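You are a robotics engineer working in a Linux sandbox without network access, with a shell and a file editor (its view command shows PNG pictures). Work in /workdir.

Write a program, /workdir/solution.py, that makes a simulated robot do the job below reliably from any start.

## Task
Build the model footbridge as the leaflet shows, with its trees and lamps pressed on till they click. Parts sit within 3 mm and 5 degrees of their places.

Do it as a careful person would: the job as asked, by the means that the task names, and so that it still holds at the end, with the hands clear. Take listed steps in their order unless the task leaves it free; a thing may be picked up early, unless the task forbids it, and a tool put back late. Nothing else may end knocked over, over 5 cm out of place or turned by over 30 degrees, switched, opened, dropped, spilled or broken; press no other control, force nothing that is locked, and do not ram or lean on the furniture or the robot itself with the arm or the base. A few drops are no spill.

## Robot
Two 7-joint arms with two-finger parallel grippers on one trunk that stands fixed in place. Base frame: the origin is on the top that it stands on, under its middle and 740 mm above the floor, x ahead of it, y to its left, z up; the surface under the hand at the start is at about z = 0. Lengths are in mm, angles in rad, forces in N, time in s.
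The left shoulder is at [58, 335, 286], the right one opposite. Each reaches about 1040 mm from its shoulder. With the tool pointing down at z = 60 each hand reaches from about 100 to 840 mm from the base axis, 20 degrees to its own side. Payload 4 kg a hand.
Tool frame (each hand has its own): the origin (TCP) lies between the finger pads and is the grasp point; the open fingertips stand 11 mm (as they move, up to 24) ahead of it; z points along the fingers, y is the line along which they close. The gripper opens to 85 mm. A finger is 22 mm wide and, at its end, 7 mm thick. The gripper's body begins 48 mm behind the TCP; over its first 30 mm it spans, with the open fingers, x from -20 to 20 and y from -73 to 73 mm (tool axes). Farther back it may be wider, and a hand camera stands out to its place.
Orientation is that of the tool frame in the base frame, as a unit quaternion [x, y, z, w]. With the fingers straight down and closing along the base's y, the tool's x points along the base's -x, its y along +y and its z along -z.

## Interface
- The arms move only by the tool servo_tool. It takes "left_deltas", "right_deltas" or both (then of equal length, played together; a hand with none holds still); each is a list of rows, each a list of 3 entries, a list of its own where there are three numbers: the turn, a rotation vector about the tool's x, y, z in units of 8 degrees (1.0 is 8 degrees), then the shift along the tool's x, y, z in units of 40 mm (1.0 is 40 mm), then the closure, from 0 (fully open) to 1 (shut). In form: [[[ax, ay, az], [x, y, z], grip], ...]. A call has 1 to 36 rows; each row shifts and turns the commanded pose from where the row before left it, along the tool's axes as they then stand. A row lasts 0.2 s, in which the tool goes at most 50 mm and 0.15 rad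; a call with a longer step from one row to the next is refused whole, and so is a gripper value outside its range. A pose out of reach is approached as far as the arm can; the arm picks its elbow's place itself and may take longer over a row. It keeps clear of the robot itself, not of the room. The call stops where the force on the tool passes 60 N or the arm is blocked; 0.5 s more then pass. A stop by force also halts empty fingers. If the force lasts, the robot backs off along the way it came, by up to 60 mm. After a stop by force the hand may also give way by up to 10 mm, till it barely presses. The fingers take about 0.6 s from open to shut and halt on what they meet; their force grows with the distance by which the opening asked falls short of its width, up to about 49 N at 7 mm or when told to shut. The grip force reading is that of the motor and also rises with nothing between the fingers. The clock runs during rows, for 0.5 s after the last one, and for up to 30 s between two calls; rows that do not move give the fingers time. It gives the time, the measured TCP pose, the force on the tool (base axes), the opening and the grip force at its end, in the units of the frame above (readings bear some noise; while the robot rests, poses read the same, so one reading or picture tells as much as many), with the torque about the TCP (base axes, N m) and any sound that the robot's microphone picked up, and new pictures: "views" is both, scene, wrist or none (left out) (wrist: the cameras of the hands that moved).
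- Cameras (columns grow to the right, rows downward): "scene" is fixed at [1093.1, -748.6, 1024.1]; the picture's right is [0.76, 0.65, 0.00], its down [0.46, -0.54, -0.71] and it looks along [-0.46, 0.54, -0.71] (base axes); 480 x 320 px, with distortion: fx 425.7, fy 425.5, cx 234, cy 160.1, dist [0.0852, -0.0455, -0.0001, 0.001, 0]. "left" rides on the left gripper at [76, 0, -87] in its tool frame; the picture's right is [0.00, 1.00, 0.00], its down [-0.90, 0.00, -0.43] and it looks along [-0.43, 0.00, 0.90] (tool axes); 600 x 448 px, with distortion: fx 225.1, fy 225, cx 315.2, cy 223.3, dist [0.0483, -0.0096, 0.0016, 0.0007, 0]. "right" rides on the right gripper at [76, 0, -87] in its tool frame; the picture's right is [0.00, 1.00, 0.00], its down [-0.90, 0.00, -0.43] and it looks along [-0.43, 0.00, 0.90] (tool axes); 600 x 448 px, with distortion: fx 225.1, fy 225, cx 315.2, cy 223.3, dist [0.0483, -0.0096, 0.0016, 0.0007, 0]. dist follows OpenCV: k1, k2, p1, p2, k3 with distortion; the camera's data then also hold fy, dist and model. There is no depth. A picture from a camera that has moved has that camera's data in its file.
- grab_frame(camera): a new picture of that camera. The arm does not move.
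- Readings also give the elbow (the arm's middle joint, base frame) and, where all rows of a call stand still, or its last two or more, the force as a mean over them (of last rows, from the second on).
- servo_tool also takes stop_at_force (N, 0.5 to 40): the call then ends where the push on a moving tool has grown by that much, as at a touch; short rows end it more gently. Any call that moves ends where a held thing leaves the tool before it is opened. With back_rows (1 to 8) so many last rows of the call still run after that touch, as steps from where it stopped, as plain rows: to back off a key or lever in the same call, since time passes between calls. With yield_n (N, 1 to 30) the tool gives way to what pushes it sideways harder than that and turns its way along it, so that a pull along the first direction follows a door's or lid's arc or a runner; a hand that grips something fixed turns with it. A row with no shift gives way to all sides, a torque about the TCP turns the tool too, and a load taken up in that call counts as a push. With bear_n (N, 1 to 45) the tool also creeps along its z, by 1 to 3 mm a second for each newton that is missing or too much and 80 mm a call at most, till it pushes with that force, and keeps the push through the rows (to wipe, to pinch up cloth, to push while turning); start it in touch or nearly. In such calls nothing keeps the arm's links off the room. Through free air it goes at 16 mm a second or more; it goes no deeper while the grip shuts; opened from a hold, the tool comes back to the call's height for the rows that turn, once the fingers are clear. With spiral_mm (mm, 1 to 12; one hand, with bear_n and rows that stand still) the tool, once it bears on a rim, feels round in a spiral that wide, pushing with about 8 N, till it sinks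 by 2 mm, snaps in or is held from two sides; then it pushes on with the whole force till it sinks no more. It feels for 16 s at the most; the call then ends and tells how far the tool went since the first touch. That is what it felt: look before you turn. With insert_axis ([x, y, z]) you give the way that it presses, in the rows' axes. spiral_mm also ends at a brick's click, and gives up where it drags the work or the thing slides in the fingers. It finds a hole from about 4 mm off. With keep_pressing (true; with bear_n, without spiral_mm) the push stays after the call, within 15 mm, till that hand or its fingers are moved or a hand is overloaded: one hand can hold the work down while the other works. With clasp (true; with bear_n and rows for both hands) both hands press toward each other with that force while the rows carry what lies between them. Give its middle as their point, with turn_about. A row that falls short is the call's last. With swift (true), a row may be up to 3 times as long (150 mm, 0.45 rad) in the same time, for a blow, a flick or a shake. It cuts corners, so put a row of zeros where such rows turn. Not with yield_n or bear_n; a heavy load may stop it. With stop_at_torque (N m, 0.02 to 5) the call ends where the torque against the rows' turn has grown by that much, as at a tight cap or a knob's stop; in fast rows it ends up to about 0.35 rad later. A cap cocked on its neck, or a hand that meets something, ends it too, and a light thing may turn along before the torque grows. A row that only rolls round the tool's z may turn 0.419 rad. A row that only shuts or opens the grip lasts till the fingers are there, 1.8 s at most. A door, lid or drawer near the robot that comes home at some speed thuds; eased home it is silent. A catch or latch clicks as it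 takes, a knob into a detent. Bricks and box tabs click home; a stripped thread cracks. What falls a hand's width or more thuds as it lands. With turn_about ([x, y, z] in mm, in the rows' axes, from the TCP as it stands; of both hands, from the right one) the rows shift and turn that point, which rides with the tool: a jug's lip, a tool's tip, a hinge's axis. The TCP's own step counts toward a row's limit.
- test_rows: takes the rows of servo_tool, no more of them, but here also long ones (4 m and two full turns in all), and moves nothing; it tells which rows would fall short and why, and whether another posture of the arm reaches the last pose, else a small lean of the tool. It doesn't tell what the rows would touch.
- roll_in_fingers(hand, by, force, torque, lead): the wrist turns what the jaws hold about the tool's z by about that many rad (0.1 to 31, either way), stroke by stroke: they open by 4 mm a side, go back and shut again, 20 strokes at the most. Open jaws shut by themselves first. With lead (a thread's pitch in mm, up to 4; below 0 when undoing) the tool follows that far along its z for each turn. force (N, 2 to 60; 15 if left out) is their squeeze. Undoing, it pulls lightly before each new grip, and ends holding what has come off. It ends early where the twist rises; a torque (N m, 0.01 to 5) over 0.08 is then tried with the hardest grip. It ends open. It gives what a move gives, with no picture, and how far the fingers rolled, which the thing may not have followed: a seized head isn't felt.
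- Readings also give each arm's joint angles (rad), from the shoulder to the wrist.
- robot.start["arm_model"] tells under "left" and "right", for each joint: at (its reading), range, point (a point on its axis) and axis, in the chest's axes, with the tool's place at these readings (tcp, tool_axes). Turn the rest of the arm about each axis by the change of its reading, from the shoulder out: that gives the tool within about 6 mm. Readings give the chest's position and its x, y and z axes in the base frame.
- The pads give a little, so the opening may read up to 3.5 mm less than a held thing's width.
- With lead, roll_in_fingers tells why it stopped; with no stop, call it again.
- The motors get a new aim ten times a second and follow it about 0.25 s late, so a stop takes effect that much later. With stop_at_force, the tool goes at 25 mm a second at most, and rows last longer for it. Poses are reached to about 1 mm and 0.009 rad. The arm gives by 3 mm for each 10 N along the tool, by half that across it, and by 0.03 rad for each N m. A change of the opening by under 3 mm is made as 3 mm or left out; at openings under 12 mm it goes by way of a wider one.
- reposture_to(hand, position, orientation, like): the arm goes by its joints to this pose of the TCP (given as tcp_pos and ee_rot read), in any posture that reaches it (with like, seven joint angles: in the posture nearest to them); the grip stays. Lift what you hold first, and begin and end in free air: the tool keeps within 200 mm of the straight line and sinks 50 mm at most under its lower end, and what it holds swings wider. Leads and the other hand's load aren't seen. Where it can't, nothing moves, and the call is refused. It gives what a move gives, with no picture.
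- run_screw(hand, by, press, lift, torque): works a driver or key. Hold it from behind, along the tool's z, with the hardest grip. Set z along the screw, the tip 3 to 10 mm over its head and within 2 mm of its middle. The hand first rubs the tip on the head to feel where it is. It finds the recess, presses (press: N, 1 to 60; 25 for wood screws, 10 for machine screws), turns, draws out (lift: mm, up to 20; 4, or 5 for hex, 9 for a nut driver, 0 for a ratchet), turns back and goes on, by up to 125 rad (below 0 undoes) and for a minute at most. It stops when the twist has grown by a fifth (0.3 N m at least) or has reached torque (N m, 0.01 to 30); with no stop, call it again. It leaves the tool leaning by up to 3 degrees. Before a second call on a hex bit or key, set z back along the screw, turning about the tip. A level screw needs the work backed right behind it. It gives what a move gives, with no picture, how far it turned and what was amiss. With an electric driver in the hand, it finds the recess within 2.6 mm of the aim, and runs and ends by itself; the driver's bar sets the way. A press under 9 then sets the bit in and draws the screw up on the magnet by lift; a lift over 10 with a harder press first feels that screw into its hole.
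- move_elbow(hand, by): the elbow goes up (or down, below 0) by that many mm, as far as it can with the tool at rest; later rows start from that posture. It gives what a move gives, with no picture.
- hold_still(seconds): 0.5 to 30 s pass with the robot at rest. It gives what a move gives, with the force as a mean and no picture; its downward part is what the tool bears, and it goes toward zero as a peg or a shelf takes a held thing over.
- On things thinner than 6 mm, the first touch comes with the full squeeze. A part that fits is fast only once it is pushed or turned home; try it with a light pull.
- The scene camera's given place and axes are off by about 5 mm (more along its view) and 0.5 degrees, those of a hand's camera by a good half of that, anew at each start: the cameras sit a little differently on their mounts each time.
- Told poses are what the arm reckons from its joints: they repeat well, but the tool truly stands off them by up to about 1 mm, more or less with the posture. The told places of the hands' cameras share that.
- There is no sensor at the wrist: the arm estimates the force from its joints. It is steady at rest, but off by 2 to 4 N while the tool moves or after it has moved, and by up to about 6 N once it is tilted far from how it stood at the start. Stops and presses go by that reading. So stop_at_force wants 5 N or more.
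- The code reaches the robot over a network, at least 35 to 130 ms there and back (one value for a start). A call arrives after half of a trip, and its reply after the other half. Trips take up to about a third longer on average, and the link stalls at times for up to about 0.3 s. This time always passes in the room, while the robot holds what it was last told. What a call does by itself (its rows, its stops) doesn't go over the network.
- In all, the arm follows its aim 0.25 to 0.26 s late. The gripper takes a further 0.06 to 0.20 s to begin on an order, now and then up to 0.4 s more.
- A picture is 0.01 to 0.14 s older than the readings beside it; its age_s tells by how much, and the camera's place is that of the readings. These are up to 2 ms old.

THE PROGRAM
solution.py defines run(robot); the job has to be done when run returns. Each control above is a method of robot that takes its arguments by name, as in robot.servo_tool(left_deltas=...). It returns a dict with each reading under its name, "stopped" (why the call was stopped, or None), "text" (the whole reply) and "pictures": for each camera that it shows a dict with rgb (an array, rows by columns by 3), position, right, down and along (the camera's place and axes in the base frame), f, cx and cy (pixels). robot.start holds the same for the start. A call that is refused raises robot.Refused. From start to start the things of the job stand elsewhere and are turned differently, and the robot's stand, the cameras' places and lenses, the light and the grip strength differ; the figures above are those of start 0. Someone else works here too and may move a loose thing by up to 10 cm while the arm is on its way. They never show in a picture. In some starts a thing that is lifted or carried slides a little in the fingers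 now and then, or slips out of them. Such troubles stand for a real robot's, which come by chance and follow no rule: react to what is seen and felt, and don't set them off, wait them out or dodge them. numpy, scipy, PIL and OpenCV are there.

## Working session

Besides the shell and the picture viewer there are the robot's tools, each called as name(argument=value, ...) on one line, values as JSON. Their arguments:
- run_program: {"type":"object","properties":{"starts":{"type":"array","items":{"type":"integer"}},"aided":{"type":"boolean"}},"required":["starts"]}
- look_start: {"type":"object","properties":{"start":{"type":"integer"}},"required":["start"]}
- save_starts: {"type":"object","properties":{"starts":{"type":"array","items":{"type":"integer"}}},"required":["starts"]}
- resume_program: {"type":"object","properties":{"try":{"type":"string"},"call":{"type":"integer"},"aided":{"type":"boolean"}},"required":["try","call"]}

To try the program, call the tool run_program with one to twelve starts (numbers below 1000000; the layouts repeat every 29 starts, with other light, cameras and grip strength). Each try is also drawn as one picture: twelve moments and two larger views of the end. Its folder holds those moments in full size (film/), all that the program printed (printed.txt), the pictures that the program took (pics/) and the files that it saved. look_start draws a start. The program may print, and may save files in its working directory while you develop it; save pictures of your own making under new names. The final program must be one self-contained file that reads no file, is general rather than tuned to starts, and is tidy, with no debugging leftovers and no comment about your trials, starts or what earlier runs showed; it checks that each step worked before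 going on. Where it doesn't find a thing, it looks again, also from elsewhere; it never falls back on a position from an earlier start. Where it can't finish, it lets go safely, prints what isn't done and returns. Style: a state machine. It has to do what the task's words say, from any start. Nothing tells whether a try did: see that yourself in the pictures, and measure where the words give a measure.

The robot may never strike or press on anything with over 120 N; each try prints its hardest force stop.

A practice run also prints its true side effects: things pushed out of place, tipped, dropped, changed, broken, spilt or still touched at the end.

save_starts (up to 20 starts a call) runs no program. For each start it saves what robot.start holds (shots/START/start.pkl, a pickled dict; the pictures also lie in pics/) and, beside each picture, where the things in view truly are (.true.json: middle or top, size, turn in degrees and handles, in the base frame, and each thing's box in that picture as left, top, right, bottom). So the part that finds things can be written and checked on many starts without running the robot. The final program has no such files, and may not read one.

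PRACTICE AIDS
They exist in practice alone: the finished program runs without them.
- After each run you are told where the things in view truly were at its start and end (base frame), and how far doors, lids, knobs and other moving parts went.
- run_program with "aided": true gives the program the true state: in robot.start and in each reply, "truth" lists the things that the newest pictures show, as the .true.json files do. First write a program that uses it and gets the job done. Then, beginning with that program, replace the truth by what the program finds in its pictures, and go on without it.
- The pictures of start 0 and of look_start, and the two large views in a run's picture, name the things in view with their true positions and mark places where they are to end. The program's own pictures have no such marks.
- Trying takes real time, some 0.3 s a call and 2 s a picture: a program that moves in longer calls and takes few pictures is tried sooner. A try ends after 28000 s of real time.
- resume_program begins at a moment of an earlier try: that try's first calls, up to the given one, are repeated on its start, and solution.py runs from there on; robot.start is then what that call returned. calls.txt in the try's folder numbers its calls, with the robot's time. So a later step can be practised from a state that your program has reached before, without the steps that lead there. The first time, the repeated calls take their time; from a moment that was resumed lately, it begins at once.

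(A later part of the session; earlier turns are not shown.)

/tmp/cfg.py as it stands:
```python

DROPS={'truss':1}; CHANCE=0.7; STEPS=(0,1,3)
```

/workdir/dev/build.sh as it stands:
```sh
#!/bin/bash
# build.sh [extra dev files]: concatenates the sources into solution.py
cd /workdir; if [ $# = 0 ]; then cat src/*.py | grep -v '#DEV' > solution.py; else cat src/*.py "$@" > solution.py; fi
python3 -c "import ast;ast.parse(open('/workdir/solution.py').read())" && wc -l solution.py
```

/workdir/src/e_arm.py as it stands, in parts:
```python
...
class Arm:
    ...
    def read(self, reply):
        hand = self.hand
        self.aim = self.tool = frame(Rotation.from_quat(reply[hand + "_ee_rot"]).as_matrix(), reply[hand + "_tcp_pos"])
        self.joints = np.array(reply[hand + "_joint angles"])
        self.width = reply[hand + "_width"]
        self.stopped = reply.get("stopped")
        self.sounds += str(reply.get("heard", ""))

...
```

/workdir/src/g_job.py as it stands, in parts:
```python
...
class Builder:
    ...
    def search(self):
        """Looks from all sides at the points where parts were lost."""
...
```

```bash
cat /tmp/l6a.txt /tmp/l6b.txt | cut -c1-150
```

```text
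Traceback (most recent call last):
  File "/workdir/dev/l6.py", line 6, in <module>
    r=Run(name); w,vs=first_survey(r); t0=time.time(); w.find_bench(vs); w.find_missing(vs)
  File "<string>", line 6, in __init__
FileNotFoundError: [Errno 2] No such file or directory: '/workdir/runs/011_start0/snaps.pkl'
022_start101 parts 14 min support 0.65 38s
   1 tree [595. 230.  27.] left [437.82  99.5   12.2 ] e[ 0.    0.   89.38] cost 74 width 30 open 48/38 lean 47/45 tcp [ 9.  2. 64.] 3s
   1 tree [632. 280.  15.] left [ 570.74 -156.59   12.12] e[ 0.    0.   89.38] cost 108 width 30 open 48/38 lean 45/45 tcp [13. -0. 68.] 2s
   transfers 16
022_start102 parts 14 min support 0.62 37s
   1 stair [312. 292.  17.] right [ 565.86 -189.57   29.09] e[-90.     0.   -29.89] cost 103 width 40 open 58/48 lean 0/0 tcp [ 10. -12.  31.] 11s
   1 stair [ 579. -167.   29.] right [ 578.62 -182.47   12.09] e[ 0.    0.   30.11] cost 129 width 50 open 68/58 lean 30/60 tcp [  5. -13.  30.] 6s
   1 tree [435. 363.  18.] left [412.46 192.02  12.16] e[   0.      0.   -119.89] cost 85 width 30 open 48/38 lean 54/45 tcp [13. -0. 68.] 2s
   1 tree [681. 316.  27.] left [578.29 -77.47  12.11] e[ 0.    0.   90.11] cost 106 width 30 open 48/38 lean 45/45 tcp [13. -0. 68.] 1s
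   transfers 18
022_start103 parts 14 min support 0.62 36s
   1 tree [474. 221.  27.] left [443.91 192.44  12.01] e[ 0.    0.   60.04] cost 71 width 30 open 48/38 lean 45/45 tcp [13.  0. 68.] 3s
/workdir/dev/l6.py:14: UserWarning: Gimbal lock detected. Setting third angle to zero since it is not possible to uniquely determine all angles.
  if not j.place or j.cost>60 or len(B2)==1: print('  ',pl.patience,tshow(j,w),'%.0fs'%(time.time()-t0),flush=True)
   1 tree [666. 246.  27.] left [578.55 -32.72  27.23] e[ 90.04 -90.     0.  ] cost 52 width 30 open 48/38 lean 0/0 tcp [13. -0. 55.] 4s
   1 tree [579. -78.  27.] right [ 578.51 -137.72   12.03] e[ 0.    0.   90.04] cost 82 width 30 open 48/38 lean 45/45 tcp [13. -0. 68.] 1s
   transfers 17
022_start104 parts 14 min support 0.61 31s
   1 stair [545. 277.  17.] left [ 581.88 -187.73   12.04] e[  0.     0.   179.87] cost 155 width 40 open 58/48 lean 45/45 tcp [ 10. -12.  43.] 5s
   1 tree [447. 136.  27.] left [447.19  97.42  11.98] e[ 0.    0.   59.87] cost 75 width 30 open 48/38 lean 45/45 tcp [13. -0. 68.] 3s
   1 tree [345.  99.  17.] right [ 559.22 -286.65   27.25] e[-120.13  -90.      0.  ] cost 51 width 30 open 48/38 lean 9/0 tcp [13. -0. 55.] 5s
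   1 tree [ 582. -248.   27.] right [ 581.79 -262.73   12.05] e[  0.     0.   -90.13] cost 83 width 30 open 48/38 lean 30/60 tcp [15. -0. 64.] 1s
   transfers 18
022_start105 parts 14 min support 0.42 73s
   1 cross beam [ 353. -159.    5.] right [ 504.16 -319.47   12.03] e[ 0.    0.   90.02] cost 81 width 58 open 76/66 lean 0/0 tcp [ 6.  0. 22.] 31s
   1 stair [332. 328.  33.] left [518.17 207.34  12.03] e[  0.     0.   -29.98] cost 206 width 60 open 78/68 lean 46/45 tcp [ 0. 11. 26.] 8s
   1 stair [321. 284.  33.] right [ 577.58 -167.75   12.03] e[0.   0.   0.02] cost 136 width 60 open 78/68 lean 16/45 tcp [ 0. -9. 24.] 5s
   1 tree [449. 193.  27.] left [443.15 192.46  12.03] e[ 0.    0.   60.02] cost 69 width 30 open 48/38 lean 45/45 tcp [13.  0. 68.] 2s
   1 tree [488. 317.  27.] left [577.72 -77.75  12.03] e[ 0.    0.   90.02] cost 105 width 30 open 48/38 lean 45/45 tcp [13.  0. 68.] 1s
   transfers 19
022_start106 parts 14 min support 0.52 49s
   1 stair [620. 217.  38.] left seat cost 94 width 34 open 40/42 lean 0/0 tcp [14.  0. 44.] 6s
   1 tree [628. 162.  27.] left [408.15 237.44  27.21] e[ 90.03 -90.     0.  ] cost 39 width 30 open 48/38 lean 15/15 tcp [12. -0. 52.] 18s
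   1 tree [408. 192.  27.] left [393.17 192.44  12.01] e[ 0.    0.   30.03] cost 73 width 30 open 48/38 lean 30/60 tcp [15. -0. 64.] 3s
   1 tree [291. 250.  18.] right [ 505.65 -191.55   27.28] e[-119.97  -90.      0.  ] cost 132 width 22 open 40/30 lean 9/0 tcp [18. -0.  7.] 8s
   1 tree [ 528. -153.   27.] left [ 528.13 -167.57   12.08] e[ 0.    0.   90.03] cost 83 width 30 open 48/38 lean 45/45 tcp [13.  0. 68.] 2s
   transfers 18
022_start107 parts 14 min support 0.58 45s
   1 cross beam [ 342. -133.    4.] right [ 415.89 -320.07   12.07] e[ 0.    0.   90.01] cost 61 width 58 open 76/66 lean 0/0 tcp [ 0.  0. 22.] 6s
   1 stair [426. 370.  17.] left [442.7  191.83  12.19] e[  0.     0.   -29.99] cost 126 width 40 open 58/48 lean 45/45 tcp [ 10. -12.  43.] 8s
   1 stair [322. 268.  17.] right [ 553.16 -167.82   29.12] e[90.    0.   90.01] cost 102 width 40 open 58/48 lean 0/0 tcp [10. 12. 31.] 7s
   1 stair [ 579. -168.   29.] right [ 578.7  -182.81   12.11] e[   0.      0.   -149.99] cost 136 width 60 open 78/68 lean 30/60 tcp [ 0. 11. 21.] 5s
   1 tree [603. 258.  27.] left [457.7  191.87  12.19] e[ 0.    0.   90.01] cost 78 width 30 open 48/38 lean 45/45 tcp [13. -0. 68.] 4s
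   1 tree [651. 356.  15.] left [ 600.89 -101.78   27.34] e[-59.99 -90.     0.  ] cost 87 width 30 open 48/38 lean 15/15 tcp [20.  5. 55.] 6s
   1 tree [578. -63.  27.] left [ 578.54 -122.81   12.13] e[ 0.    0.   60.01] cost 140 width 30 open 36/38 lean 33/60 tcp [17.  5. 65.] 3s
   transfers 21
022_start109 parts 14 min support 0.66 44s
   1 stair [354. 339.  34.] left [ 578.18 -108.13   12.01] e[   0.      0.   -119.99] cost 66 width 34 open 52/42 lean 12/30 tcp [ 8.  0. 35.] 4s
   1 tree [670. 378.  15.] left [443.33 191.94  11.98] e[   0.      0.   -149.99] cost 86 width 30 open 48/38 lean 45/45 tcp [13. -0. 68.] 9s
   1 tree [478. 371.  15.] left [578.18 -33.13  27.21] e[ 90.01 -90.     0.  ] cost 59 width 30 open 48/38 lean 0/0 tcp [13. -0. 55.] 10s
   1 tree [578. -78.  27.] right [ 578.16 -138.13   12.01] e[ 0.    0.   90.01] cost 83 width 30 open 48/38 lean 45/45 tcp [13.  0. 68.] 2s
   transfers 18
022_start110 parts 14 min support 0.50 96s
   1 stair [446. 390.  17.] left [ 578.17 -152.92   12.06] e[   0.      0.   -179.93] cost 155 width 40 open 58/48 lean 45/45 tcp [ 10. -12.  43.] 7s
   1 tree [324. 272.  15.] left [412.34 236.71  27.29] e[ 90.07 -90.     0.  ] cost 28 width 30 open 48/38 lean 15/15 tcp [12. -0. 52.] 8s
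   1 tree [412. 192.  27.] left [412.39 191.71  12.09] e[ 0.    0.   30.07] cost 72 width 30 open 48/38 lean 30/60 tcp [15. -0. 64.] 3s
   1 tree [654. 301.  27.] left [577.92 -17.92  27.27] e[ 90.07 -90.     0.  ] cost 55 width 30 open 48/38 lean 0/0 tcp [13.  0. 55.] 4s
   1 tree [578. -63.  27.] right [ 578.11 -122.92   12.06] e[ 0.    0.   90.07] cost 83 width 30 open 48/38 lean 45/45 tcp [13. -0. 68.] 2s
   transfers 19
022_start111 parts 14 min support 0.54 60s
   1 stair [536. 307.  32.] left [592.94 -82.56  12.02] e[ 0.    0.   96.41] cost 56 width 34 open 52/42 lean 14/0 tcp [14.  0. 36.] 4s
   1 tree [583. 239.  27.] left [442.78 127.33  12.  ] e[   0.      0.   -113.59] cost 84 width 30 open 48/38 lean 30/60 tcp [15.  0. 64.] 3s
   1 tree [425. 324.  15.] left [592.94 -82.56  12.02] e[ 0.    0.   96.41] cost 124 width 30 open 40/38 lean 30/60 tcp [15.  0. 64.] 2s
   transfers 17
012_start26 parts 14 min support 0.59 35s
   1 tree [674. 312.  27.] left [455.6  196.97  12.02] e[   0.      0.   -119.12] cost 85 width 30 open 48/38 lean 45/45 tcp [13.  0. 68.] 6s
   1 tree [673. 152.  27.] left [601.8  -31.76  27.26] e[ 60.88 -90.     0.  ] cost 55 width 30 open 48/38 lean 15/15 tcp [12. -0. 52.] 8s
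   1 tree [580. -71.  27.] right [ 580.86 -131.07   12.07] e[  0.     0.   -89.12] cost 136 width 30 open 36/38 lean 33/60 tcp [17. -5. 65.] 3s
   transfers 17
```

```bash
cd /workdir && export OMP_NUM_THREADS=1 OPENBLAS_NUM_THREADS=1; cat dev/x_drop.py; (nohup python dev/l6.py 017_start1 018_start2 017_start3 018_start62 016_start34 018_start35 020_start7 017_start8 016_start38 017_start10 019_start69 020_start12 022_start100 > /tmp/l6a.txt 2>&1 &) ; echo "DROPS={'cross beam':1,'stair':1,'tree':1,'lamp':2}; CHANCE=0.7; STEPS=(0,1,2,3,4,5,6)" >/tmp/cfg.py; dev/build.sh dev/hooks.py /tmp/cfg.py dev/x_drop.py
```

```text
# ---- stress test: lets parts fall on their way, and skips steps
DROPS=dict(DROPS); RNG=[None]
def open_places(self):
    return next(filter(None,([p for p in self.steps[i] if p.part is None] for i in STEPS)),[])
World.open_places=open_places
old_carry=Builder.carry
def carry_(self):
    j=self.transfer; k=j.part.kind.name
    if RNG[0] is None: RNG[0]=np.random.default_rng(int(abs(self.arms[0].mount.error[0,3])*1e5))
    if j.place and DROPS.get(k,0)>0 and RNG[0].random()<CHANCE:
        DROPS[k]-=1; arm=j.arm
        for o in self.arms:
            if o is not arm: self.park(o)
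        path=next(self.planner.routes(arm,arm.joints,arm.aim,j.hover(self.world),j,400),None)
        if path:
            n=RNG[0].integers(1,len(path)+1); arm.move(path[:n]); arm.grip(j.grasp.width+14); arm.grip(0)
            log('  DROPPED',k,n,len(path),carry(arm.tool@j.held,j.part.kind.shape.middle)); print('dropped',k,carry(arm.tool@j.held,j.part.kind.shape.middle).round())
            if self.has_slipped_out(): return self.lost('slipped out')
    return old_carry(self)
Builder.carry=carry_
2436 solution.py
```

run_program(starts=[100,101,102,103,104,106])

```text
start 100: the program ran to its end; ended at 1229 s after 587 calls; force stops 4, the hardest at 69 N; side effects: none; picture: runs/024_start100/film.png
truly, at the start (base frame, mm): bridge baseboard middle [457.0, -68.0, 25.0], turned 90.0 degrees; bridge deck middle [612.0, -69.0, 20.0], turned 90.0 degrees; bridge pier middle [496.0, 184.0, 36.0], turned -17.0 degrees; bridge stair middle [333.0, 286.0, 31.0], turned 22.0 degrees; bridge truss middle [506.0, -378.0, 55.0], turned 180.0 degrees; bridge pier middle [541.0, 263.0, 36.0], turned 104.0 degrees; bridge stair middle [682.0, 312.0, 38.0], turned -92.0 degrees; bridge truss middle [505.0, -433.0, 55.0], turned 180.0 degrees; cross beam middle [552.0, -305.0, 17.0], turned -49.0 degrees; cross beam middle [645.0, -309.0, 17.0], turned 120.0 degrees; cross beam middle [395.0, -322.0, 17.0], turned 115.0 degrees; model street lamp middle [628.0, 106.0, 54.0], turned 90.0 degrees; model tree middle [563.0, 322.0, 27.0], turned -86.0 degrees; model street lamp middle [628.0, 161.0, 54.0], turned 90.0 degrees; model tree middle [488.0, 388.0, 15.0], turned 140.0 degrees; bridge leaflet middle [232.0, -48.0, 133.0], turned 90.0 degrees
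truly, at the end (base frame, mm): bridge baseboard middle [457.0, -68.0, 25.0], turned 90.0 degrees; bridge deck middle [457.0, -69.0, 72.0], turned 90.0 degrees; bridge pier middle [457.0, -173.0, 52.0], turned -90.0 degrees; bridge stair middle [444.0, -75.0, 105.0], turned 166.0 degrees; bridge truss middle [506.0, -378.0, 55.0], turned 180.0 degrees; bridge pier middle [457.0, 37.0, 52.0], turned 90.0 degrees; bridge stair middle [457.0, 89.0, 54.0], turned -90.0 degrees; bridge truss middle [505.0, -433.0, 55.0], turned 180.0 degrees; cross beam middle [552.0, -305.0, 17.0], turned -49.0 degrees; cross beam middle [645.0, -309.0, 17.0], turned 120.0 degrees; cross beam middle [395.0, -322.0, 17.0], turned 115.0 degrees; model street lamp middle [628.0, 106.0, 54.0], turned 90.0 degrees; model tree middle [561.0, 321.0, 27.0], turned -145.0 degrees; model street lamp middle [628.0, 161.0, 54.0], turned 90.0 degrees; model tree middle [488.0, 388.0, 15.0], turned 140.0 degrees; orange t-shirt middle [187.0, -543.0, 35.0], its own corners (two of the hem, then the upper outer ends) [[195.0, -461.0, 6.0], [209.0, -538.0, 5.0], [87.0, -552.0, 5.0], [264.0, -484.0, 6.0]], the middle of its top edge [131.0, -633.0, 6.0], 18% lying open
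dropped stair [440. -78. 138.]
Setback: the stair slipped out
Setback: the stair is hemmed in
Setback: things have moved
Setback: no stair is to be had
Setback: no stair is to be had
Setback: no stair is to be had
Setback: no stair is to be had
Setback: no stair is to be had
Setback: the stair isn't where it was
Setback: no stair is to be had
Setback: the stair wasn't reached
Setback: the stair wasn't reached
Setback: the stair wasn't reached
Setback: the stair wasn't reached
Not in place: stair, truss, truss, cross beam, cross beam, cross beam, tree, tree, lamp, lamp
views 160 calls 250 cpu 387

start 101: the program ran to its end; ended at 1060 s after 585 calls; force stops 0; side effects: none; picture: runs/024_start101/film.png
truly, at the start (base frame, mm): bridge baseboard middle [448.0, -163.0, 25.0], turned 89.0 degrees; bridge deck middle [603.0, -164.0, 20.0], turned 89.0 degrees; bridge pier middle [512.0, 99.0, 36.0], turned -148.0 degrees; bridge stair middle [654.0, 149.0, 38.0], turned 53.0 degrees; bridge truss middle [495.0, -473.0, 55.0], turned 179.0 degrees; bridge pier middle [521.0, 182.0, 36.0], turned 89.0 degrees; bridge stair middle [381.0, 220.0, 38.0], turned 160.0 degrees; bridge truss middle [494.0, -528.0, 55.0], turned 179.0 degrees; cross beam middle [546.0, -282.0, 17.0], turned 177.0 degrees; cross beam middle [659.0, -135.0, 17.0], turned 5.0 degrees; cross beam middle [411.0, -431.0, 17.0], turned 54.0 degrees; model street lamp middle [619.0, 11.0, 54.0], turned 89.0 degrees; model tree middle [632.0, 280.0, 15.0], turned 171.0 degrees; model street lamp middle [620.0, 66.0, 54.0], turned 89.0 degrees; model tree middle [595.0, 230.0, 27.0], turned -105.0 degrees; bridge leaflet middle [235.0, -70.0, 133.0], turned 89.0 degrees
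truly, at the end (base frame, mm): bridge baseboard middle [448.0, -163.0, 25.0], turned 89.0 degrees; bridge deck middle [448.0, -162.0, 72.0], turned 89.0 degrees; bridge pier middle [447.0, -267.0, 52.0], turned -91.0 degrees; bridge stair middle [450.0, -6.0, 54.0], turned -91.0 degrees; bridge truss middle [426.0, -162.0, 111.0], turned -91.0 degrees; bridge pier middle [449.0, -57.0, 52.0], turned 89.0 degrees; bridge stair middle [446.0, -319.0, 54.0], turned 89.0 degrees; bridge truss middle [471.0, -162.0, 111.0], turned -91.0 degrees; cross beam middle [449.0, -92.0, 149.0], turned -91.0 degrees; cross beam middle [448.0, -161.0, 149.0], turned 90.0 degrees; cross beam middle [448.0, -232.0, 149.0], turned 89.0 degrees; model street lamp middle [502.0, 7.0, 70.0], turned 90.0 degrees; model tree middle [393.0, -322.0, 73.0], turned 99.0 degrees; model street lamp middle [499.0, -333.0, 70.0], turned 76.0 degrees; model tree middle [396.0, -2.0, 73.0], turned 78.0 degrees; orange t-shirt middle [180.0, -644.0, 39.0], its own corners (two of the hem, then the upper outer ends) [[185.0, -563.0, 6.0], [203.0, -639.0, 5.0], [82.0, -660.0, 5.0], [253.0, -583.0, 7.0]], the middle of its top edge [128.0, -736.0, 6.0], 17% lying open
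Setback: the pier slid in the fingers
dropped stair [508.  29. 160.]
Setback: the stair slipped out
Setback: the stair slid in the fingers
dropped cross beam [ 537. -266.  200.]
Setback: the cross beam slipped out
dropped tree [396.  -2.  97.]
Setback: the tree slid in the fingers
Setback: the tree slid in the fingers
dropped lamp [503.   6. 117.]
Setback: the lamp slipped out
dropped lamp [503.   6. 117.]
Setback: the lamp slipped out
The footbridge is built.
views 130 calls 357 cpu 161

start 102: the program ran to its end; ended at 1102 s after 603 calls; force stops 0; side effects: none; picture: runs/024_start102/film.png
truly, at the start (base frame, mm): bridge baseboard middle [455.0, -70.0, 25.0], turned 90.0 degrees; bridge deck middle [610.0, -70.0, 20.0], turned 90.0 degrees; bridge pier middle [525.0, 195.0, 36.0], turned 90.0 degrees; bridge stair middle [313.0, 292.0, 17.0], turned 51.0 degrees; bridge truss middle [505.0, -380.0, 55.0], turned -180.0 degrees; bridge pier middle [557.0, 253.0, 36.0], turned -173.0 degrees; bridge stair middle [550.0, 397.0, 26.0], turned -81.0 degrees; bridge truss middle [505.0, -435.0, 55.0], turned -180.0 degrees; cross beam middle [661.0, -351.0, 17.0], turned 40.0 degrees; cross beam middle [502.0, -311.0, 17.0], turned -151.0 degrees; cross beam middle [677.0, -257.0, 17.0], turned -143.0 degrees; model street lamp middle [625.0, 105.0, 54.0], turned 90.0 degrees; model tree middle [681.0, 315.0, 27.0], turned -18.0 degrees; model street lamp middle [625.0, 160.0, 54.0], turned 90.0 degrees; model tree middle [435.0, 363.0, 18.0], turned 99.0 degrees; bridge project board middle [525.0, -70.0, 11.0], turned 90.0 degrees
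truly, at the end (base frame, mm): bridge baseboard middle [455.0, -70.0, 25.0], turned 90.0 degrees; bridge deck middle [454.0, -69.0, 72.0], turned 90.0 degrees; bridge pier middle [455.0, 36.0, 52.0], turned 90.0 degrees; bridge stair middle [455.0, -226.0, 54.0], turned 90.0 degrees; bridge truss middle [476.0, -70.0, 111.0], turned -90.0 degrees; bridge pier middle [454.0, -174.0, 52.0], turned 90.0 degrees; bridge stair middle [455.0, 87.0, 54.0], turned -90.0 degrees; bridge truss middle [432.0, -69.0, 111.0], turned -90.0 degrees; cross beam middle [454.0, -69.0, 149.0], turned 89.0 degrees; cross beam middle [454.0, -139.0, 149.0], turned -91.0 degrees; cross beam middle [455.0, 0.0, 149.0], turned -91.0 degrees; model street lamp middle [508.0, -240.0, 70.0], turned 90.0 degrees; model tree middle [402.0, -230.0, 73.0], turned 83.0 degrees; model street lamp middle [508.0, 100.0, 70.0], turned 91.0 degrees; model tree middle [402.0, 90.0, 73.0], turned -129.0 degrees; orange t-shirt middle [180.0, -544.0, 39.0], its own corners (two of the hem, then the upper outer ends) [[185.0, -463.0, 6.0], [203.0, -539.0, 5.0], [82.0, -560.0, 5.0], [253.0, -483.0, 7.0]], the middle of its top edge [128.0, -636.0, 6.0], 17% lying open
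dropped stair [479. 165. 146.]
Setback: the stair slipped out
dropped cross beam [ 506. -139.  198.]
Setback: the cross beam slipped out
Setback: the cross beam stood on a rim
dropped tree [ 551. -103.  240.]
Setback: the tree slipped out
dropped lamp [508. 101.  94.]
Setback: the lamp slipped out
dropped lamp [560. -86. 118.]
Setback: the lamp slipped out
The footbridge is built.
views 134 calls 367 cpu 186

start 103: the program ran to its end; ended at 967 s after 538 calls; force stops 0; side effects: none; picture: runs/024_start103/film.png
truly, at the start (base frame, mm): bridge baseboard middle [455.0, -70.0, 25.0], turned 90.0 degrees; bridge deck middle [610.0, -70.0, 20.0], turned 90.0 degrees; bridge pier middle [547.0, 186.0, 36.0], turned -144.0 degrees; bridge stair middle [368.0, 236.0, 38.0], turned -68.0 degrees; bridge truss middle [505.0, -380.0, 55.0], turned -180.0 degrees; bridge pier middle [482.0, 289.0, 36.0], turned -168.0 degrees; bridge stair middle [415.0, 344.0, 34.0], turned 127.0 degrees; bridge truss middle [505.0, -435.0, 55.0], turned -180.0 degrees; cross beam middle [676.0, -278.0, 17.0], turned -145.0 degrees; cross beam middle [589.0, -306.0, 17.0], turned 163.0 degrees; cross beam middle [405.0, -347.0, 17.0], turned -73.0 degrees; model street lamp middle [625.0, 105.0, 54.0], turned 90.0 degrees; model tree middle [473.0, 221.0, 27.0], turned -153.0 degrees; model street lamp middle [625.0, 160.0, 54.0], turned 90.0 degrees; model tree middle [665.0, 245.0, 27.0], turned 74.0 degrees; bridge leaflet middle [228.0, -48.0, 133.0], turned 95.0 degrees
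truly, at the end (base frame, mm): bridge baseboard middle [455.0, -70.0, 25.0], turned 90.0 degrees; bridge deck middle [456.0, -69.0, 72.0], turned 90.0 degrees; bridge pier middle [455.0, -174.0, 52.0], turned 90.0 degrees; bridge stair middle [455.0, 87.0, 54.0], turned -90.0 degrees; bridge truss middle [478.0, -69.0, 111.0], turned -90.0 degrees; bridge pier middle [455.0, 36.0, 52.0], turned 90.0 degrees; bridge stair middle [455.0, -226.0, 54.0], turned 90.0 degrees; bridge truss middle [434.0, -69.0, 111.0], turned -90.0 degrees; cross beam middle [457.0, 1.0, 149.0], turned -89.0 degrees; cross beam middle [456.0, -69.0, 149.0], turned -89.0 degrees; cross beam middle [455.0, -139.0, 149.0], turned -89.0 degrees; model street lamp middle [508.0, -240.0, 70.0], turned 89.0 degrees; model tree middle [402.0, 90.0, 73.0], turned 46.0 degrees; model street lamp middle [508.0, 100.0, 70.0], turned 86.0 degrees; model tree middle [402.0, -230.0, 73.0], turned 4.0 degrees; orange t-shirt middle [180.0, -544.0, 39.0], its own corners (two of the hem, then the upper outer ends) [[185.0, -463.0, 6.0], [203.0, -539.0, 5.0], [82.0, -560.0, 5.0], [253.0, -483.0, 7.0]], the middle of its top edge [128.0, -636.0, 6.0], 17% lying open
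dropped stair [455.  87. 110.]
Setback: the stair slipped out
dropped cross beam [ 406. -346.  199.]
Setback: the cross beam slipped out
dropped tree [402.  90.  96.]
Setback: the tree slid in the fingers
dropped lamp [586. 141. 117.]
Setback: the lamp slipped out
The footbridge is built.
views 118 calls 329 cpu 143

start 104: the program ran to its end; ended at 1028 s after 562 calls; force stops 0; side effects: none; picture: runs/024_start104/film.png
truly, at the start (base frame, mm): bridge baseboard middle [459.0, -164.0, 25.0], turned 90.0 degrees; bridge deck middle [614.0, -165.0, 20.0], turned 90.0 degrees; bridge pier middle [529.0, 101.0, 36.0], turned 90.0 degrees; bridge stair middle [545.0, 277.0, 17.0], turned -4.0 degrees; bridge truss middle [508.0, -474.0, 55.0], turned 180.0 degrees; bridge pier middle [555.0, 162.0, 36.0], turned -173.0 degrees; bridge stair middle [416.0, 223.0, 38.0], turned -60.0 degrees; bridge truss middle [508.0, -529.0, 55.0], turned 180.0 degrees; cross beam middle [670.0, -460.0, 17.0], turned 178.0 degrees; cross beam middle [572.0, -327.0, 17.0], turned 116.0 degrees; cross beam middle [608.0, -425.0, 17.0], turned 90.0 degrees; model street lamp middle [629.0, 10.0, 54.0], turned 90.0 degrees; model tree middle [447.0, 136.0, 27.0], turned 62.0 degrees; model street lamp middle [629.0, 65.0, 54.0], turned 90.0 degrees; model tree middle [345.0, 99.0, 18.0], turned -160.0 degrees; bridge project board middle [529.0, -164.0, 11.0], turned 90.0 degrees
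truly, at the end (base frame, mm): bridge baseboard middle [458.0, -164.0, 25.0], turned 90.0 degrees; bridge deck middle [459.0, -164.0, 72.0], turned 90.0 degrees; bridge pier middle [459.0, -269.0, 52.0], turned 90.0 degrees; bridge stair middle [458.0, -321.0, 54.0], turned 90.0 degrees; bridge truss middle [437.0, -164.0, 111.0], turned -90.0 degrees; bridge pier middle [459.0, -59.0, 52.0], turned 90.0 degrees; bridge stair middle [459.0, -8.0, 54.0], turned -90.0 degrees; bridge truss middle [482.0, -164.0, 111.0], turned -90.0 degrees; cross beam middle [459.0, -235.0, 149.0], turned -90.0 degrees; cross beam middle [460.0, -164.0, 149.0], turned 90.0 degrees; cross beam middle [459.0, -94.0, 149.0], turned 90.0 degrees; model street lamp middle [511.0, -334.0, 70.0], turned 90.0 degrees; model tree middle [406.0, -4.0, 73.0], turned 69.0 degrees; model street lamp middle [512.0, 6.0, 70.0], turned 90.0 degrees; model tree middle [405.0, -324.0, 73.0], turned -80.0 degrees; orange t-shirt middle [180.0, -644.0, 39.0], its own corners (two of the hem, then the upper outer ends) [[185.0, -563.0, 6.0], [203.0, -639.0, 5.0], [82.0, -660.0, 5.0], [253.0, -583.0, 7.0]], the middle of its top edge [128.0, -736.0, 6.0], 17% lying open
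Setback: things have moved
dropped stair [416. 223. 102.]
Setback: the stair slipped out
Setback: the stair slid in the fingers
dropped cross beam [ 512. -292.  200.]
Setback: the cross beam slipped out
dropped tree [433.  63. 120.]
Setback: the tree slipped out
The footbridge is built.
views 126 calls 339 cpu 156

start 106: the program ran to its end; ended at 1258 s after 677 calls; force stops 0; side effects: none; picture: runs/024_start106/film.png
truly, at the start (base frame, mm): bridge baseboard middle [405.0, -70.0, 25.0], turned 90.0 degrees; bridge deck middle [560.0, -70.0, 20.0], turned 90.0 degrees; bridge pier middle [521.0, 186.0, 36.0], turned 153.0 degrees; bridge stair middle [620.0, 217.0, 38.0], turned 173.0 degrees; bridge truss middle [455.0, -380.0, 55.0], turned -180.0 degrees; bridge pier middle [523.0, 298.0, 36.0], turned 151.0 degrees; bridge stair middle [519.0, 377.0, 26.0], turned -179.0 degrees; bridge truss middle [455.0, -435.0, 55.0], turned -180.0 degrees; cross beam middle [555.0, -238.0, 17.0], turned 90.0 degrees; cross beam middle [361.0, -340.0, 17.0], turned 52.0 degrees; cross beam middle [572.0, -342.0, 17.0], turned 105.0 degrees; model street lamp middle [575.0, 105.0, 54.0], turned 90.0 degrees; model tree middle [628.0, 163.0, 27.0], turned -123.0 degrees; model street lamp middle [575.0, 160.0, 54.0], turned 90.0 degrees; model tree middle [291.0, 250.0, 18.0], turned -104.0 degrees; bridge leaflet middle [185.0, 20.0, 133.0], turned 86.0 degrees
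truly, at the end (base frame, mm): bridge baseboard middle [405.0, -70.0, 25.0], turned 90.0 degrees; bridge deck middle [405.0, -69.0, 72.0], turned 90.0 degrees; bridge pier middle [404.0, -174.0, 52.0], turned 90.0 degrees; bridge stair middle [405.0, -227.0, 54.0], turned 90.0 degrees; bridge truss middle [427.0, -69.0, 111.0], turned -90.0 degrees; bridge pier middle [405.0, 35.0, 52.0], turned 90.0 degrees; bridge stair middle [404.0, 87.0, 54.0], turned -90.0 degrees; bridge truss middle [383.0, -68.0, 111.0], turned -90.0 degrees; cross beam middle [405.0, 2.0, 149.0], turned 90.0 degrees; cross beam middle [405.0, -138.0, 149.0], turned 89.0 degrees; cross beam middle [405.0, -68.0, 149.0], turned 89.0 degrees; model street lamp middle [458.0, -240.0, 70.0], turned 30.0 degrees; model tree middle [352.0, 90.0, 73.0], turned 135.0 degrees; model street lamp middle [458.0, 100.0, 70.0], turned 82.0 degrees; model tree middle [352.0, -230.0, 73.0], turned -70.0 degrees; orange t-shirt middle [130.0, -544.0, 39.0], its own corners (two of the hem, then the upper outer ends) [[135.0, -463.0, 6.0], [153.0, -539.0, 5.0], [32.0, -560.0, 5.0], [203.0, -483.0, 7.0]], the middle of its top edge [78.0, -636.0, 6.0], 17% lying open
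Setback: the pier slid in the fingers
dropped stair [520. 377.  79.]
Setback: the stair slipped out
dropped cross beam [449. -66. 199.]
Setback: the cross beam slipped out
Setback: the tree slipped out
dropped tree [352.  90. 121.]
Setback: the tree slipped out
Setback: the tree didn't stay
dropped lamp [536. 140. 117.]
Setback: the lamp slipped out
dropped lamp [458. 100.  95.]
Setback: the lamp slipped out
The footbridge is built.
views 152 calls 404 cpu 247
```

```bash
cd /workdir && grep -n "SETBACK\|  plan\|DRAG\|FORGET\|part stair\|limit\|NO DRIVE\|DROPPED\|CANT\|blocked" runs/024_start100/log.txt | sed 's/  */ /g' | cut -c1-210 | sed -n 8,90p
```

```text
241: DROPPED stair 29 41 [440.24 -78.34 138.48]
243: FORGET stair [440. -78. 138.]
244: SETBACK the stair slipped out
263: part stair [ 493.4 -414.4 25.6] [-155.1 -12.8 -56.6] 0.64 c0.56
270: plan! truss [ 507. -378. 55.] right place [ 677.4 -160.6 15.1] e[ 90. 0. -60.3] cost 151 width 4 open 14/12 lean 45/45 cam 90/30 tcp in part [ 0. 23.47 67.12]
271: SETBACK the stair is hemmed in
278: FORGET stair [ 493. -414. 26.]
279: SETBACK things have moved
304: SETBACK no stair is to be had
360: SETBACK no stair is to be had
419: SETBACK no stair is to be had
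480: SETBACK no stair is to be had
536: SETBACK no stair is to be had
587: part stair [ 185. -538.2 35.7] [ 1.4 -7.2 101.6] 0.35 c0.67
593: plan stair [ 185. -538. 36.] right place 4 cost 47 width 34 open 52/42 lean 22/15 cam -78/-90 tcp in part [10.8 0. 35.96]
601: FORGET stair [ 185. -538. 36.]
602: SETBACK the stair isn't where it was
628: SETBACK no stair is to be had
681: part stair [ 204.6 -455.2 38.9] [-92.9 -43.3 -30.2] 0.42 c0.66
687: plan stair [ 205. -455. 39.] right place [ 580.4 -166.5 12.1] e[ 0. 0. -60.2] cost 114 width 34 open 52/42 lean 55/60 cam 70/120 tcp in part [24.72 0. 30.19]
692: t1189.3 r tcp[ 268.5 -454.9 109.7] w59.8 g0 F[1. 1. 4.] stopped in row 22 (right hand): the force on the tool passed its limit at 69 N (the readings are from after the stop) 
693: NO DRIVE right [ 268.4 -454.4 88.1] e[-128.3 22. 80.9] [-0.22 0.83 -0.03 1.81 0.29 1.42 1.22] {}
694: SETBACK the stair wasn't reached
696: plan stair [ 205. -455. 39.] right place [ 580.4 -166.5 12.1] e[ 0. 0. -60.2] cost 124 width 34 open 52/42 lean 55/60 cam 70/120 tcp in part [16.72 0. 24.19]
699: t1195.7 r tcp[ 267.2 -454.7 113.6] w60.5 g0 F[-2. -2. -0.] stopped in row 7 (right hand): the force on the tool passed its limit at 60 N (the readings are from after the stop) 
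700: NO DRIVE right [ 268.2 -455.5 88.5] e[-128.3 22. 80.9] [-0.22 0.86 -0.04 1.77 0.29 1.48 1.23] {}
701: SETBACK the stair wasn't reached
703: plan stair [ 205. -455. 39.] right place [ 580.4 -166.5 12.1] e[ 0. 0. -60.2] cost 128 width 34 open 52/42 lean 55/60 cam 70/120 tcp in part [34.05 0. 36.69]
706: t1202.7 r tcp[ 269.8 -454.6 108.1] w56.8 g0 F[-1. -1. 1.] stopped in row 8 (right hand): the force on the tool passed its limit at 60 N (the readings are from after the stop) 
707: NO DRIVE right [ 268.5 -453.5 87.7] e[-128.3 22. 80.9] [-0.23 0.83 -0.04 1.81 0.29 1.41 1.2 ] {}
708: SETBACK the stair wasn't reached
710: plan stair [ 205. -455. 39.] right place [ 580.4 -166.5 12.1] e[ 0. 0. -60.2] cost 139 width 34 open 52/42 lean 55/60 cam 70/120 tcp in part [24.72 0. 30.19]
714: NO DRIVE right [ 268.4 -454.4 88.1] e[-128.3 22. 80.9] [-0.24 0.83 -0.06 1.82 0.3 1.41 1.19] {}
716: NO DRIVE right [ 405.5 -515.4 330. ] e[180. 0. 0.] [-0.35 0.3 0.18 1.53 -0.04 1.38 0.53] {}
718: t1224.1 r tcp[ 269.2 -454.8 113. ] w60.5 g0 F[-1. -0. 2.] stopped in row 23 (right hand): the force on the tool passed its limit at 64 N (the readings are from after the stop) 
719: NO DRIVE right [ 268.4 -454.4 88.1] e[-128.3 22. 80.9] [-0.22 0.81 -0.04 1.82 0.3 1.4 1.21] {}
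720: SETBACK the stair wasn't reached
```

View /workdir/runs/024_start100/film.png

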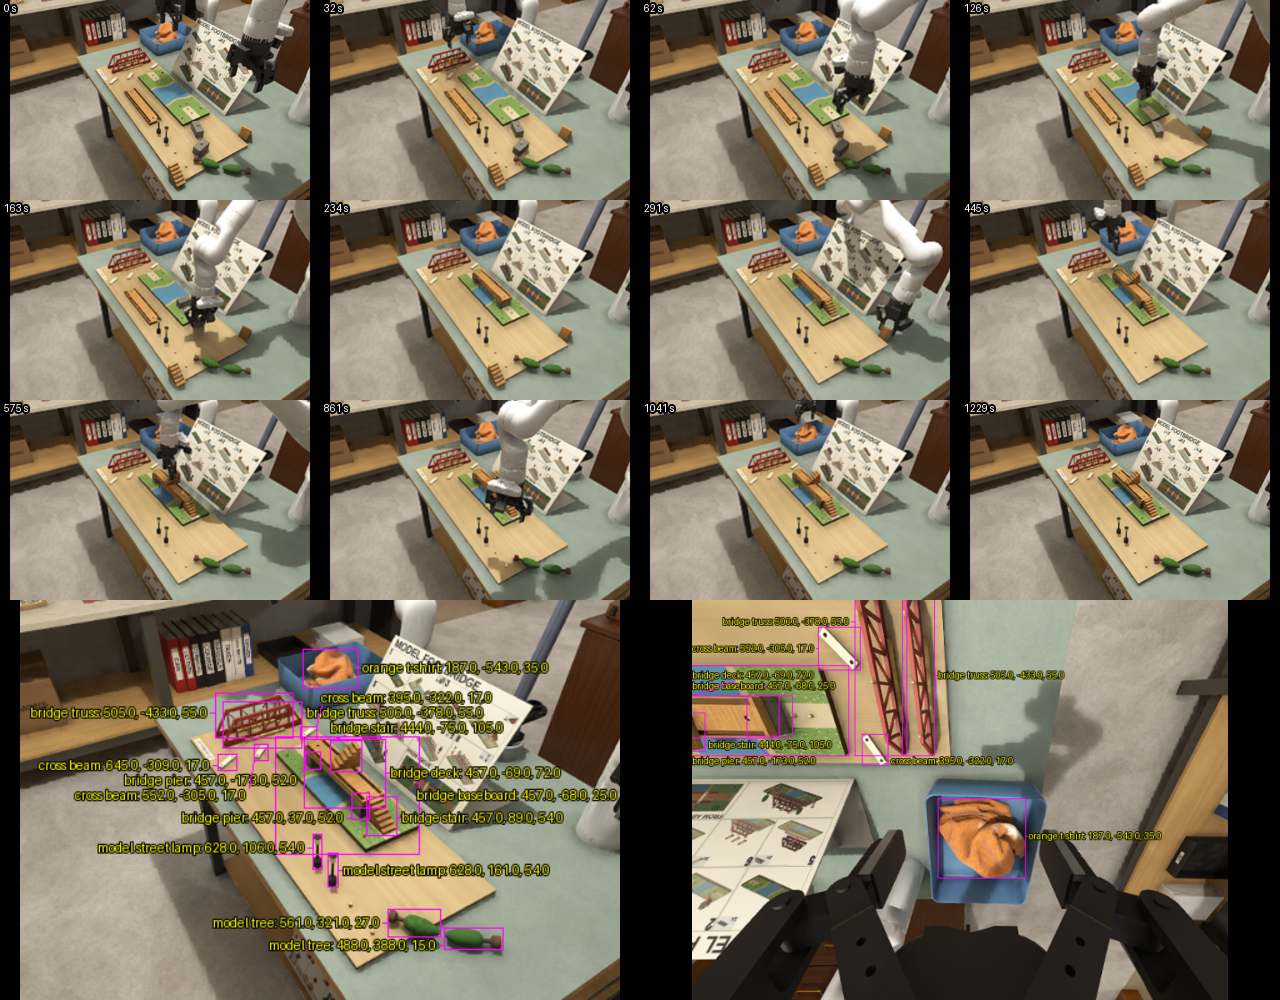

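```bash
cd /workdir && python - <<'E'
import glob,re
for f in sorted(glob.glob('runs/0[12]*/log.txt')):
    L=open(f).read().split('\n'); plan=''; st=''
    for i,l in enumerate(L):
        if l.startswith('  plan'): plan=l
        if l and l[0]!=' ': st=l; i0=i
        if 'left the tool' in l:
            prev=[x for x in L[:i] if x.startswith('  t')][-1]
            g=lambda x:(float(re.search(r't([\d.]+)',x)[1]),re.sub(r'\s+',' ',re.search(r'tcp\[(.*?)\]',x)[1]))
            nxt=[x for x in L[i:i+60] if x.startswith('  part '+plan.split()[1])]
            print(f.split('/')[1],st,re.sub(r'\s+',' ',plan)[5:62],'dt %.1f'%(g(l)[0]-g(prev)[0]),'from',g(prev)[1],'at',g(l)[1])
E
cat /tmp/l6a.txt | grep -v "^   1 " | tr '\n' ' '
```

```text
010_start3 CARRY  pier [482. 287. 36.] left place 1 cost 14 width 30 open  dt 1.3 from 482.2 287.1 69.9 at 479.6 234.6 141.7
010_start3 CARRY  tree [670. 237. 27.] left place [458.1 192.4 12.1] e[ 0. dt 5.0 from 679.4 252.9 63.5 at 475.9 210.9 137.8
011_start2 CARRY  stair [681. 288. 38.] left place 4 cost 28 width 34 open dt 1.5 from 678.2 273.8 74.4 at 643.8 199. 161.8
012_start20 CARRY  pier [573. 195. 36.] left place 1 cost 13 width 30 open  dt 4.5 from 572.6 193.9 69.3 at  455.4 -172.2 124.2
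012_start23 CARRY  truss [ 505. -379. 55.] right place 5 cost 8 width 6 ope dt 1.4 from  504.7 -378.8 113.2 at  491. -321.8 184.9
012_start5 CARRY  pier [549. 260. 36.] left place 0 cost 9 width 30 open 4 dt 1.3 from 549.8 260.4 70.1 at 516.9 186.9 127.2
013_start13 CARRY  pier [541. 262. 36.] left place 0 cost 8 width 30 open 4 dt 2.1 from 541. 262.3 69.7 at 509.5 178.2 127. 
013_start13 CARRY  truss [ 506. -379. 55.] right place 6 cost 9 width 6 ope dt 1.9 from  504.9 -378.9 114.1 at  503. -348.7 186.8
013_start27 CARRY  stair [ 579. -182. 37.] right place 4 cost 27 width 34 o dt 1.9 from  567.6 -189.7 74.7 at  560.2 -190.8 148.1
013_start27 CARRY  tree [548. 460. 15.] left place [428.6 192.2 12. ] e[ 0. dt 4.9 from 566.2 455.7 51.2 at 466.6 265.8 139.1
013_start49 CARRY  tree [ 578. -153. 27.] right place [ 577.9 -167.8 12. ]  dt 3.7 from  578.3 -175.6 60.9 at  576.3 -177. 143. 
017_start10 CARRY  deck [ 618. -130. 20.] right place 2 cost 18 width 58 op dt 1.6 from  617.5 -130.3 55.2 at 536.5 -99.2 129. 
017_start10 CARRY  truss [ 506. -380. 55.] right place 5 cost 8 width 6 ope dt 1.4 from  506.1 -380.7 112.9 at  492. -321.2 185. 
017_start2 CARRY  deck [ 580. -142. 20.] right place 2 cost 18 width 58 op dt 1.7 from  579.8 -142.5 54.5 at 501.6 -98.3 126.8
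018_start2 CARRY  pier [510. 202. 36.] left place 0 cost 10 width 30 open  dt 3.8 from 510.7 200.5 70.6 at 461.2 52.6 112.3
018_start2 CARRY  pier [479. 69. 47.] right place [578. 42.6 12. ] e[ 0. 0 dt 1.6 from 480.4 62.4 79.8 at 490.2 59.9 106.5
022_start106 CARRY  deck [560. -69. 20.] right place 2 cost 18 width 58 open dt 1.9 from 560.2 -69.6 56.  at 454. -69.7 128.4
022_start106 CARRY  truss [ 455. -380. 55.] right place 6 cost 8 width 6 ope dt 1.6 from  455.3 -380.2 113.5 at  449. -308.3 184.7
022_start111 CARRY  pier [549. 135. 36.] left place 0 cost 9 width 30 open 4 dt 1.5 from 548.7 134.9 69.8 at 503.9 51.4 112.9
024_start106 CARRY  tree [409. 192. 27.] left place [393.1 192.2 12. ] e[ 0. dt 5.7 from 408.9 173.4 63.2 at 405.9 199.9 111.8
017_start1 parts 14 min support 0.61 42s /workdir/dev/l6.py:14: UserWarning: Gimbal lock detected. Setting third angle to zero since it is not possible to uniquely determine all angles.   if not j.place or j.cost>60 or len(B2)==1: print('  ',pl.patience,tshow(j,w),'%.0fs'%(time.time()-t0),flush=True)    transfers 17 018_start2 parts 14 min support 0.54 282s    transfers 16 017_start3 parts 14 min support 0.57 62s    transfers 16 018_start62 parts 14 min support 0.62 56s    transfers 16 016_start34 parts 14 min support 0.57 43s    transfers 17 018_start35 parts 14 min support 0.62 53s    transfers 18 020_start7 parts 14 min support 0.59 54s    transfers 16 017_start8 parts 14 min support 0.61 47s    transfers 17 016_start38 parts 14 min support 0.63 44s    transfers 17 017_start10 parts 14 min support 0.68 53s    transfers 16 019_start69 parts 14 min support 0.63 59s    NO PLAN stair stair [  1. 230.  31.] axis [-0.36  0.01  0.93]    right (20, -75):OK (20, -60):OK (20, -45):OK (20, -30):OK (20, -15):OK (20, 0):OK (20, 15):OK (20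, 30):OK (30, -75):ik (30, -60):OK (30, -45):OK (30, -30):OK (30, -15):OK (30, 0):OK (30, 15):OK (30, 30):OK (34, -45):ik (34, -30):OK (34, -15):OK (34, 0):OK (34, 15):ik (34, 30):ik (34, 45):ik (40, -75):ik (40, -60):leaflet/robot/ik (40, -45):spread (40, -30):OK (40, -15):OK (40, 0):OK (40, 15):OK (40, 30):OK (50, -75):ik (50, -60):leaflet/robot/ik (50, -45):leaflet/robot (50, -30):ik (50, -15):OK (50, 0):OK (50, 15):OK (50, 30):OK (60, -75):ik (60, -60):leaflet/robot/ik (60, -45):leaflet/robot (60, -30):ik (60, -15):OK (60, 0):OK (60, 15):OK (60, 30):OK    left (20, -75):ik (20, -60):ik (20, -45):ik (20, -30):ik (20, -15):ik (20, 0):ik (20, 15):ik (20, 30):ik (30, -75):ik (30, -60):ik (30, -45):ik (30, -30):ik (30, -15):ik (30, 0):ik (30, 15):ik (30, 30):OK (34, -45):leaflet/robot/ik/floor (34, -30):OK (34, -15):ik (34, 0):ik (34, 15):ik (34, 30):ik (34, 45):ik (40, -75):ik (40, -60):ik (40, -45):ik (40, -30):ik (40, -15):ik (40, 0):ik (40, 15):ik (40, 30):OK (50, -75):ik (50, -60):ik (50, -45):ik (50, -30):ik (50, -15):ik (50, 0):ik (50, 15):ik (50, 30):OK (60, -75):ik (60, -60):ik (60, -45):ik (60, -30):ik (60, -15):ik (60, 0):ik (60, 15):ik (60, 30):OK    transfers 6 020_start12 parts 14 min support 0.61 44s    transfers 16 022_start100 parts 14 min support 0.56 40s    transfers 16 
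```

```bash
cd /workdir && grep "part stair\|  plan.*stair\|SETBACK" runs/019_start69/log.txt | sed 's/  */ /g' | cut -c1-200 | head; grep -A4 "019_start69" /tmp/l6a.txt | cut -c1-160
```

```text
 part stair [114.6 79. 32.2] [ -1.1 -12.7 51.2] 0.63 c0.94
 part stair [ 0.9 229.7 30.8] [ 20.9 -0.1 -91.6] 0.70 c0.84
 plan stair [115. 79. 32.] right place [155.9 145.2 12. ] e[ 0. 0. 164.9] cost 27 width 34 open 52/42 lean 3/15 cam 51/165 tcp in part [17.2 0. 35.96]
 SETBACK the stair isn't where it was
 part stair [ 0.9 229.7 30.8] [ 20.9 -0.1 -91.6] 0.70 c0.84
 part stair [ 30.8 112.7 25.5] [ 0. 0. 82.4] 0.72 c0.88
 plan stair [ 31. 113. 26.] right place 3 cost 30 width 34 open 52/42 lean 0/0 cam 82/-45 tcp in part [14. 0. 41.38]
 plan!BOLD stair [ 1. 230. 31.] right place 4 cost 29 width 34 open 52/42 lean 21/0 cam 88/-45 tcp in part [14. 0. 41.38]
019_start69 parts 14 min support 0.63 59s
   1 stair [115.  79.  32.] right [155.91 145.17  11.98] e[  0.     0.   164.93] cost 27 width 34 open 52/42 lean 3/15 tcp [17.  0. 36.] 18s
   NO PLAN stair
stair [  1. 230.  31.] axis [-0.36  0.01  0.93]
   right (20, -75):OK (20, -60):OK (20, -45):OK (20, -30):OK (20, -15):OK (20, 0):OK (20, 15):OK (20, 30):OK (30, -75):ik (30, -60):OK (30, -45):OK (30, -30):OK
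```

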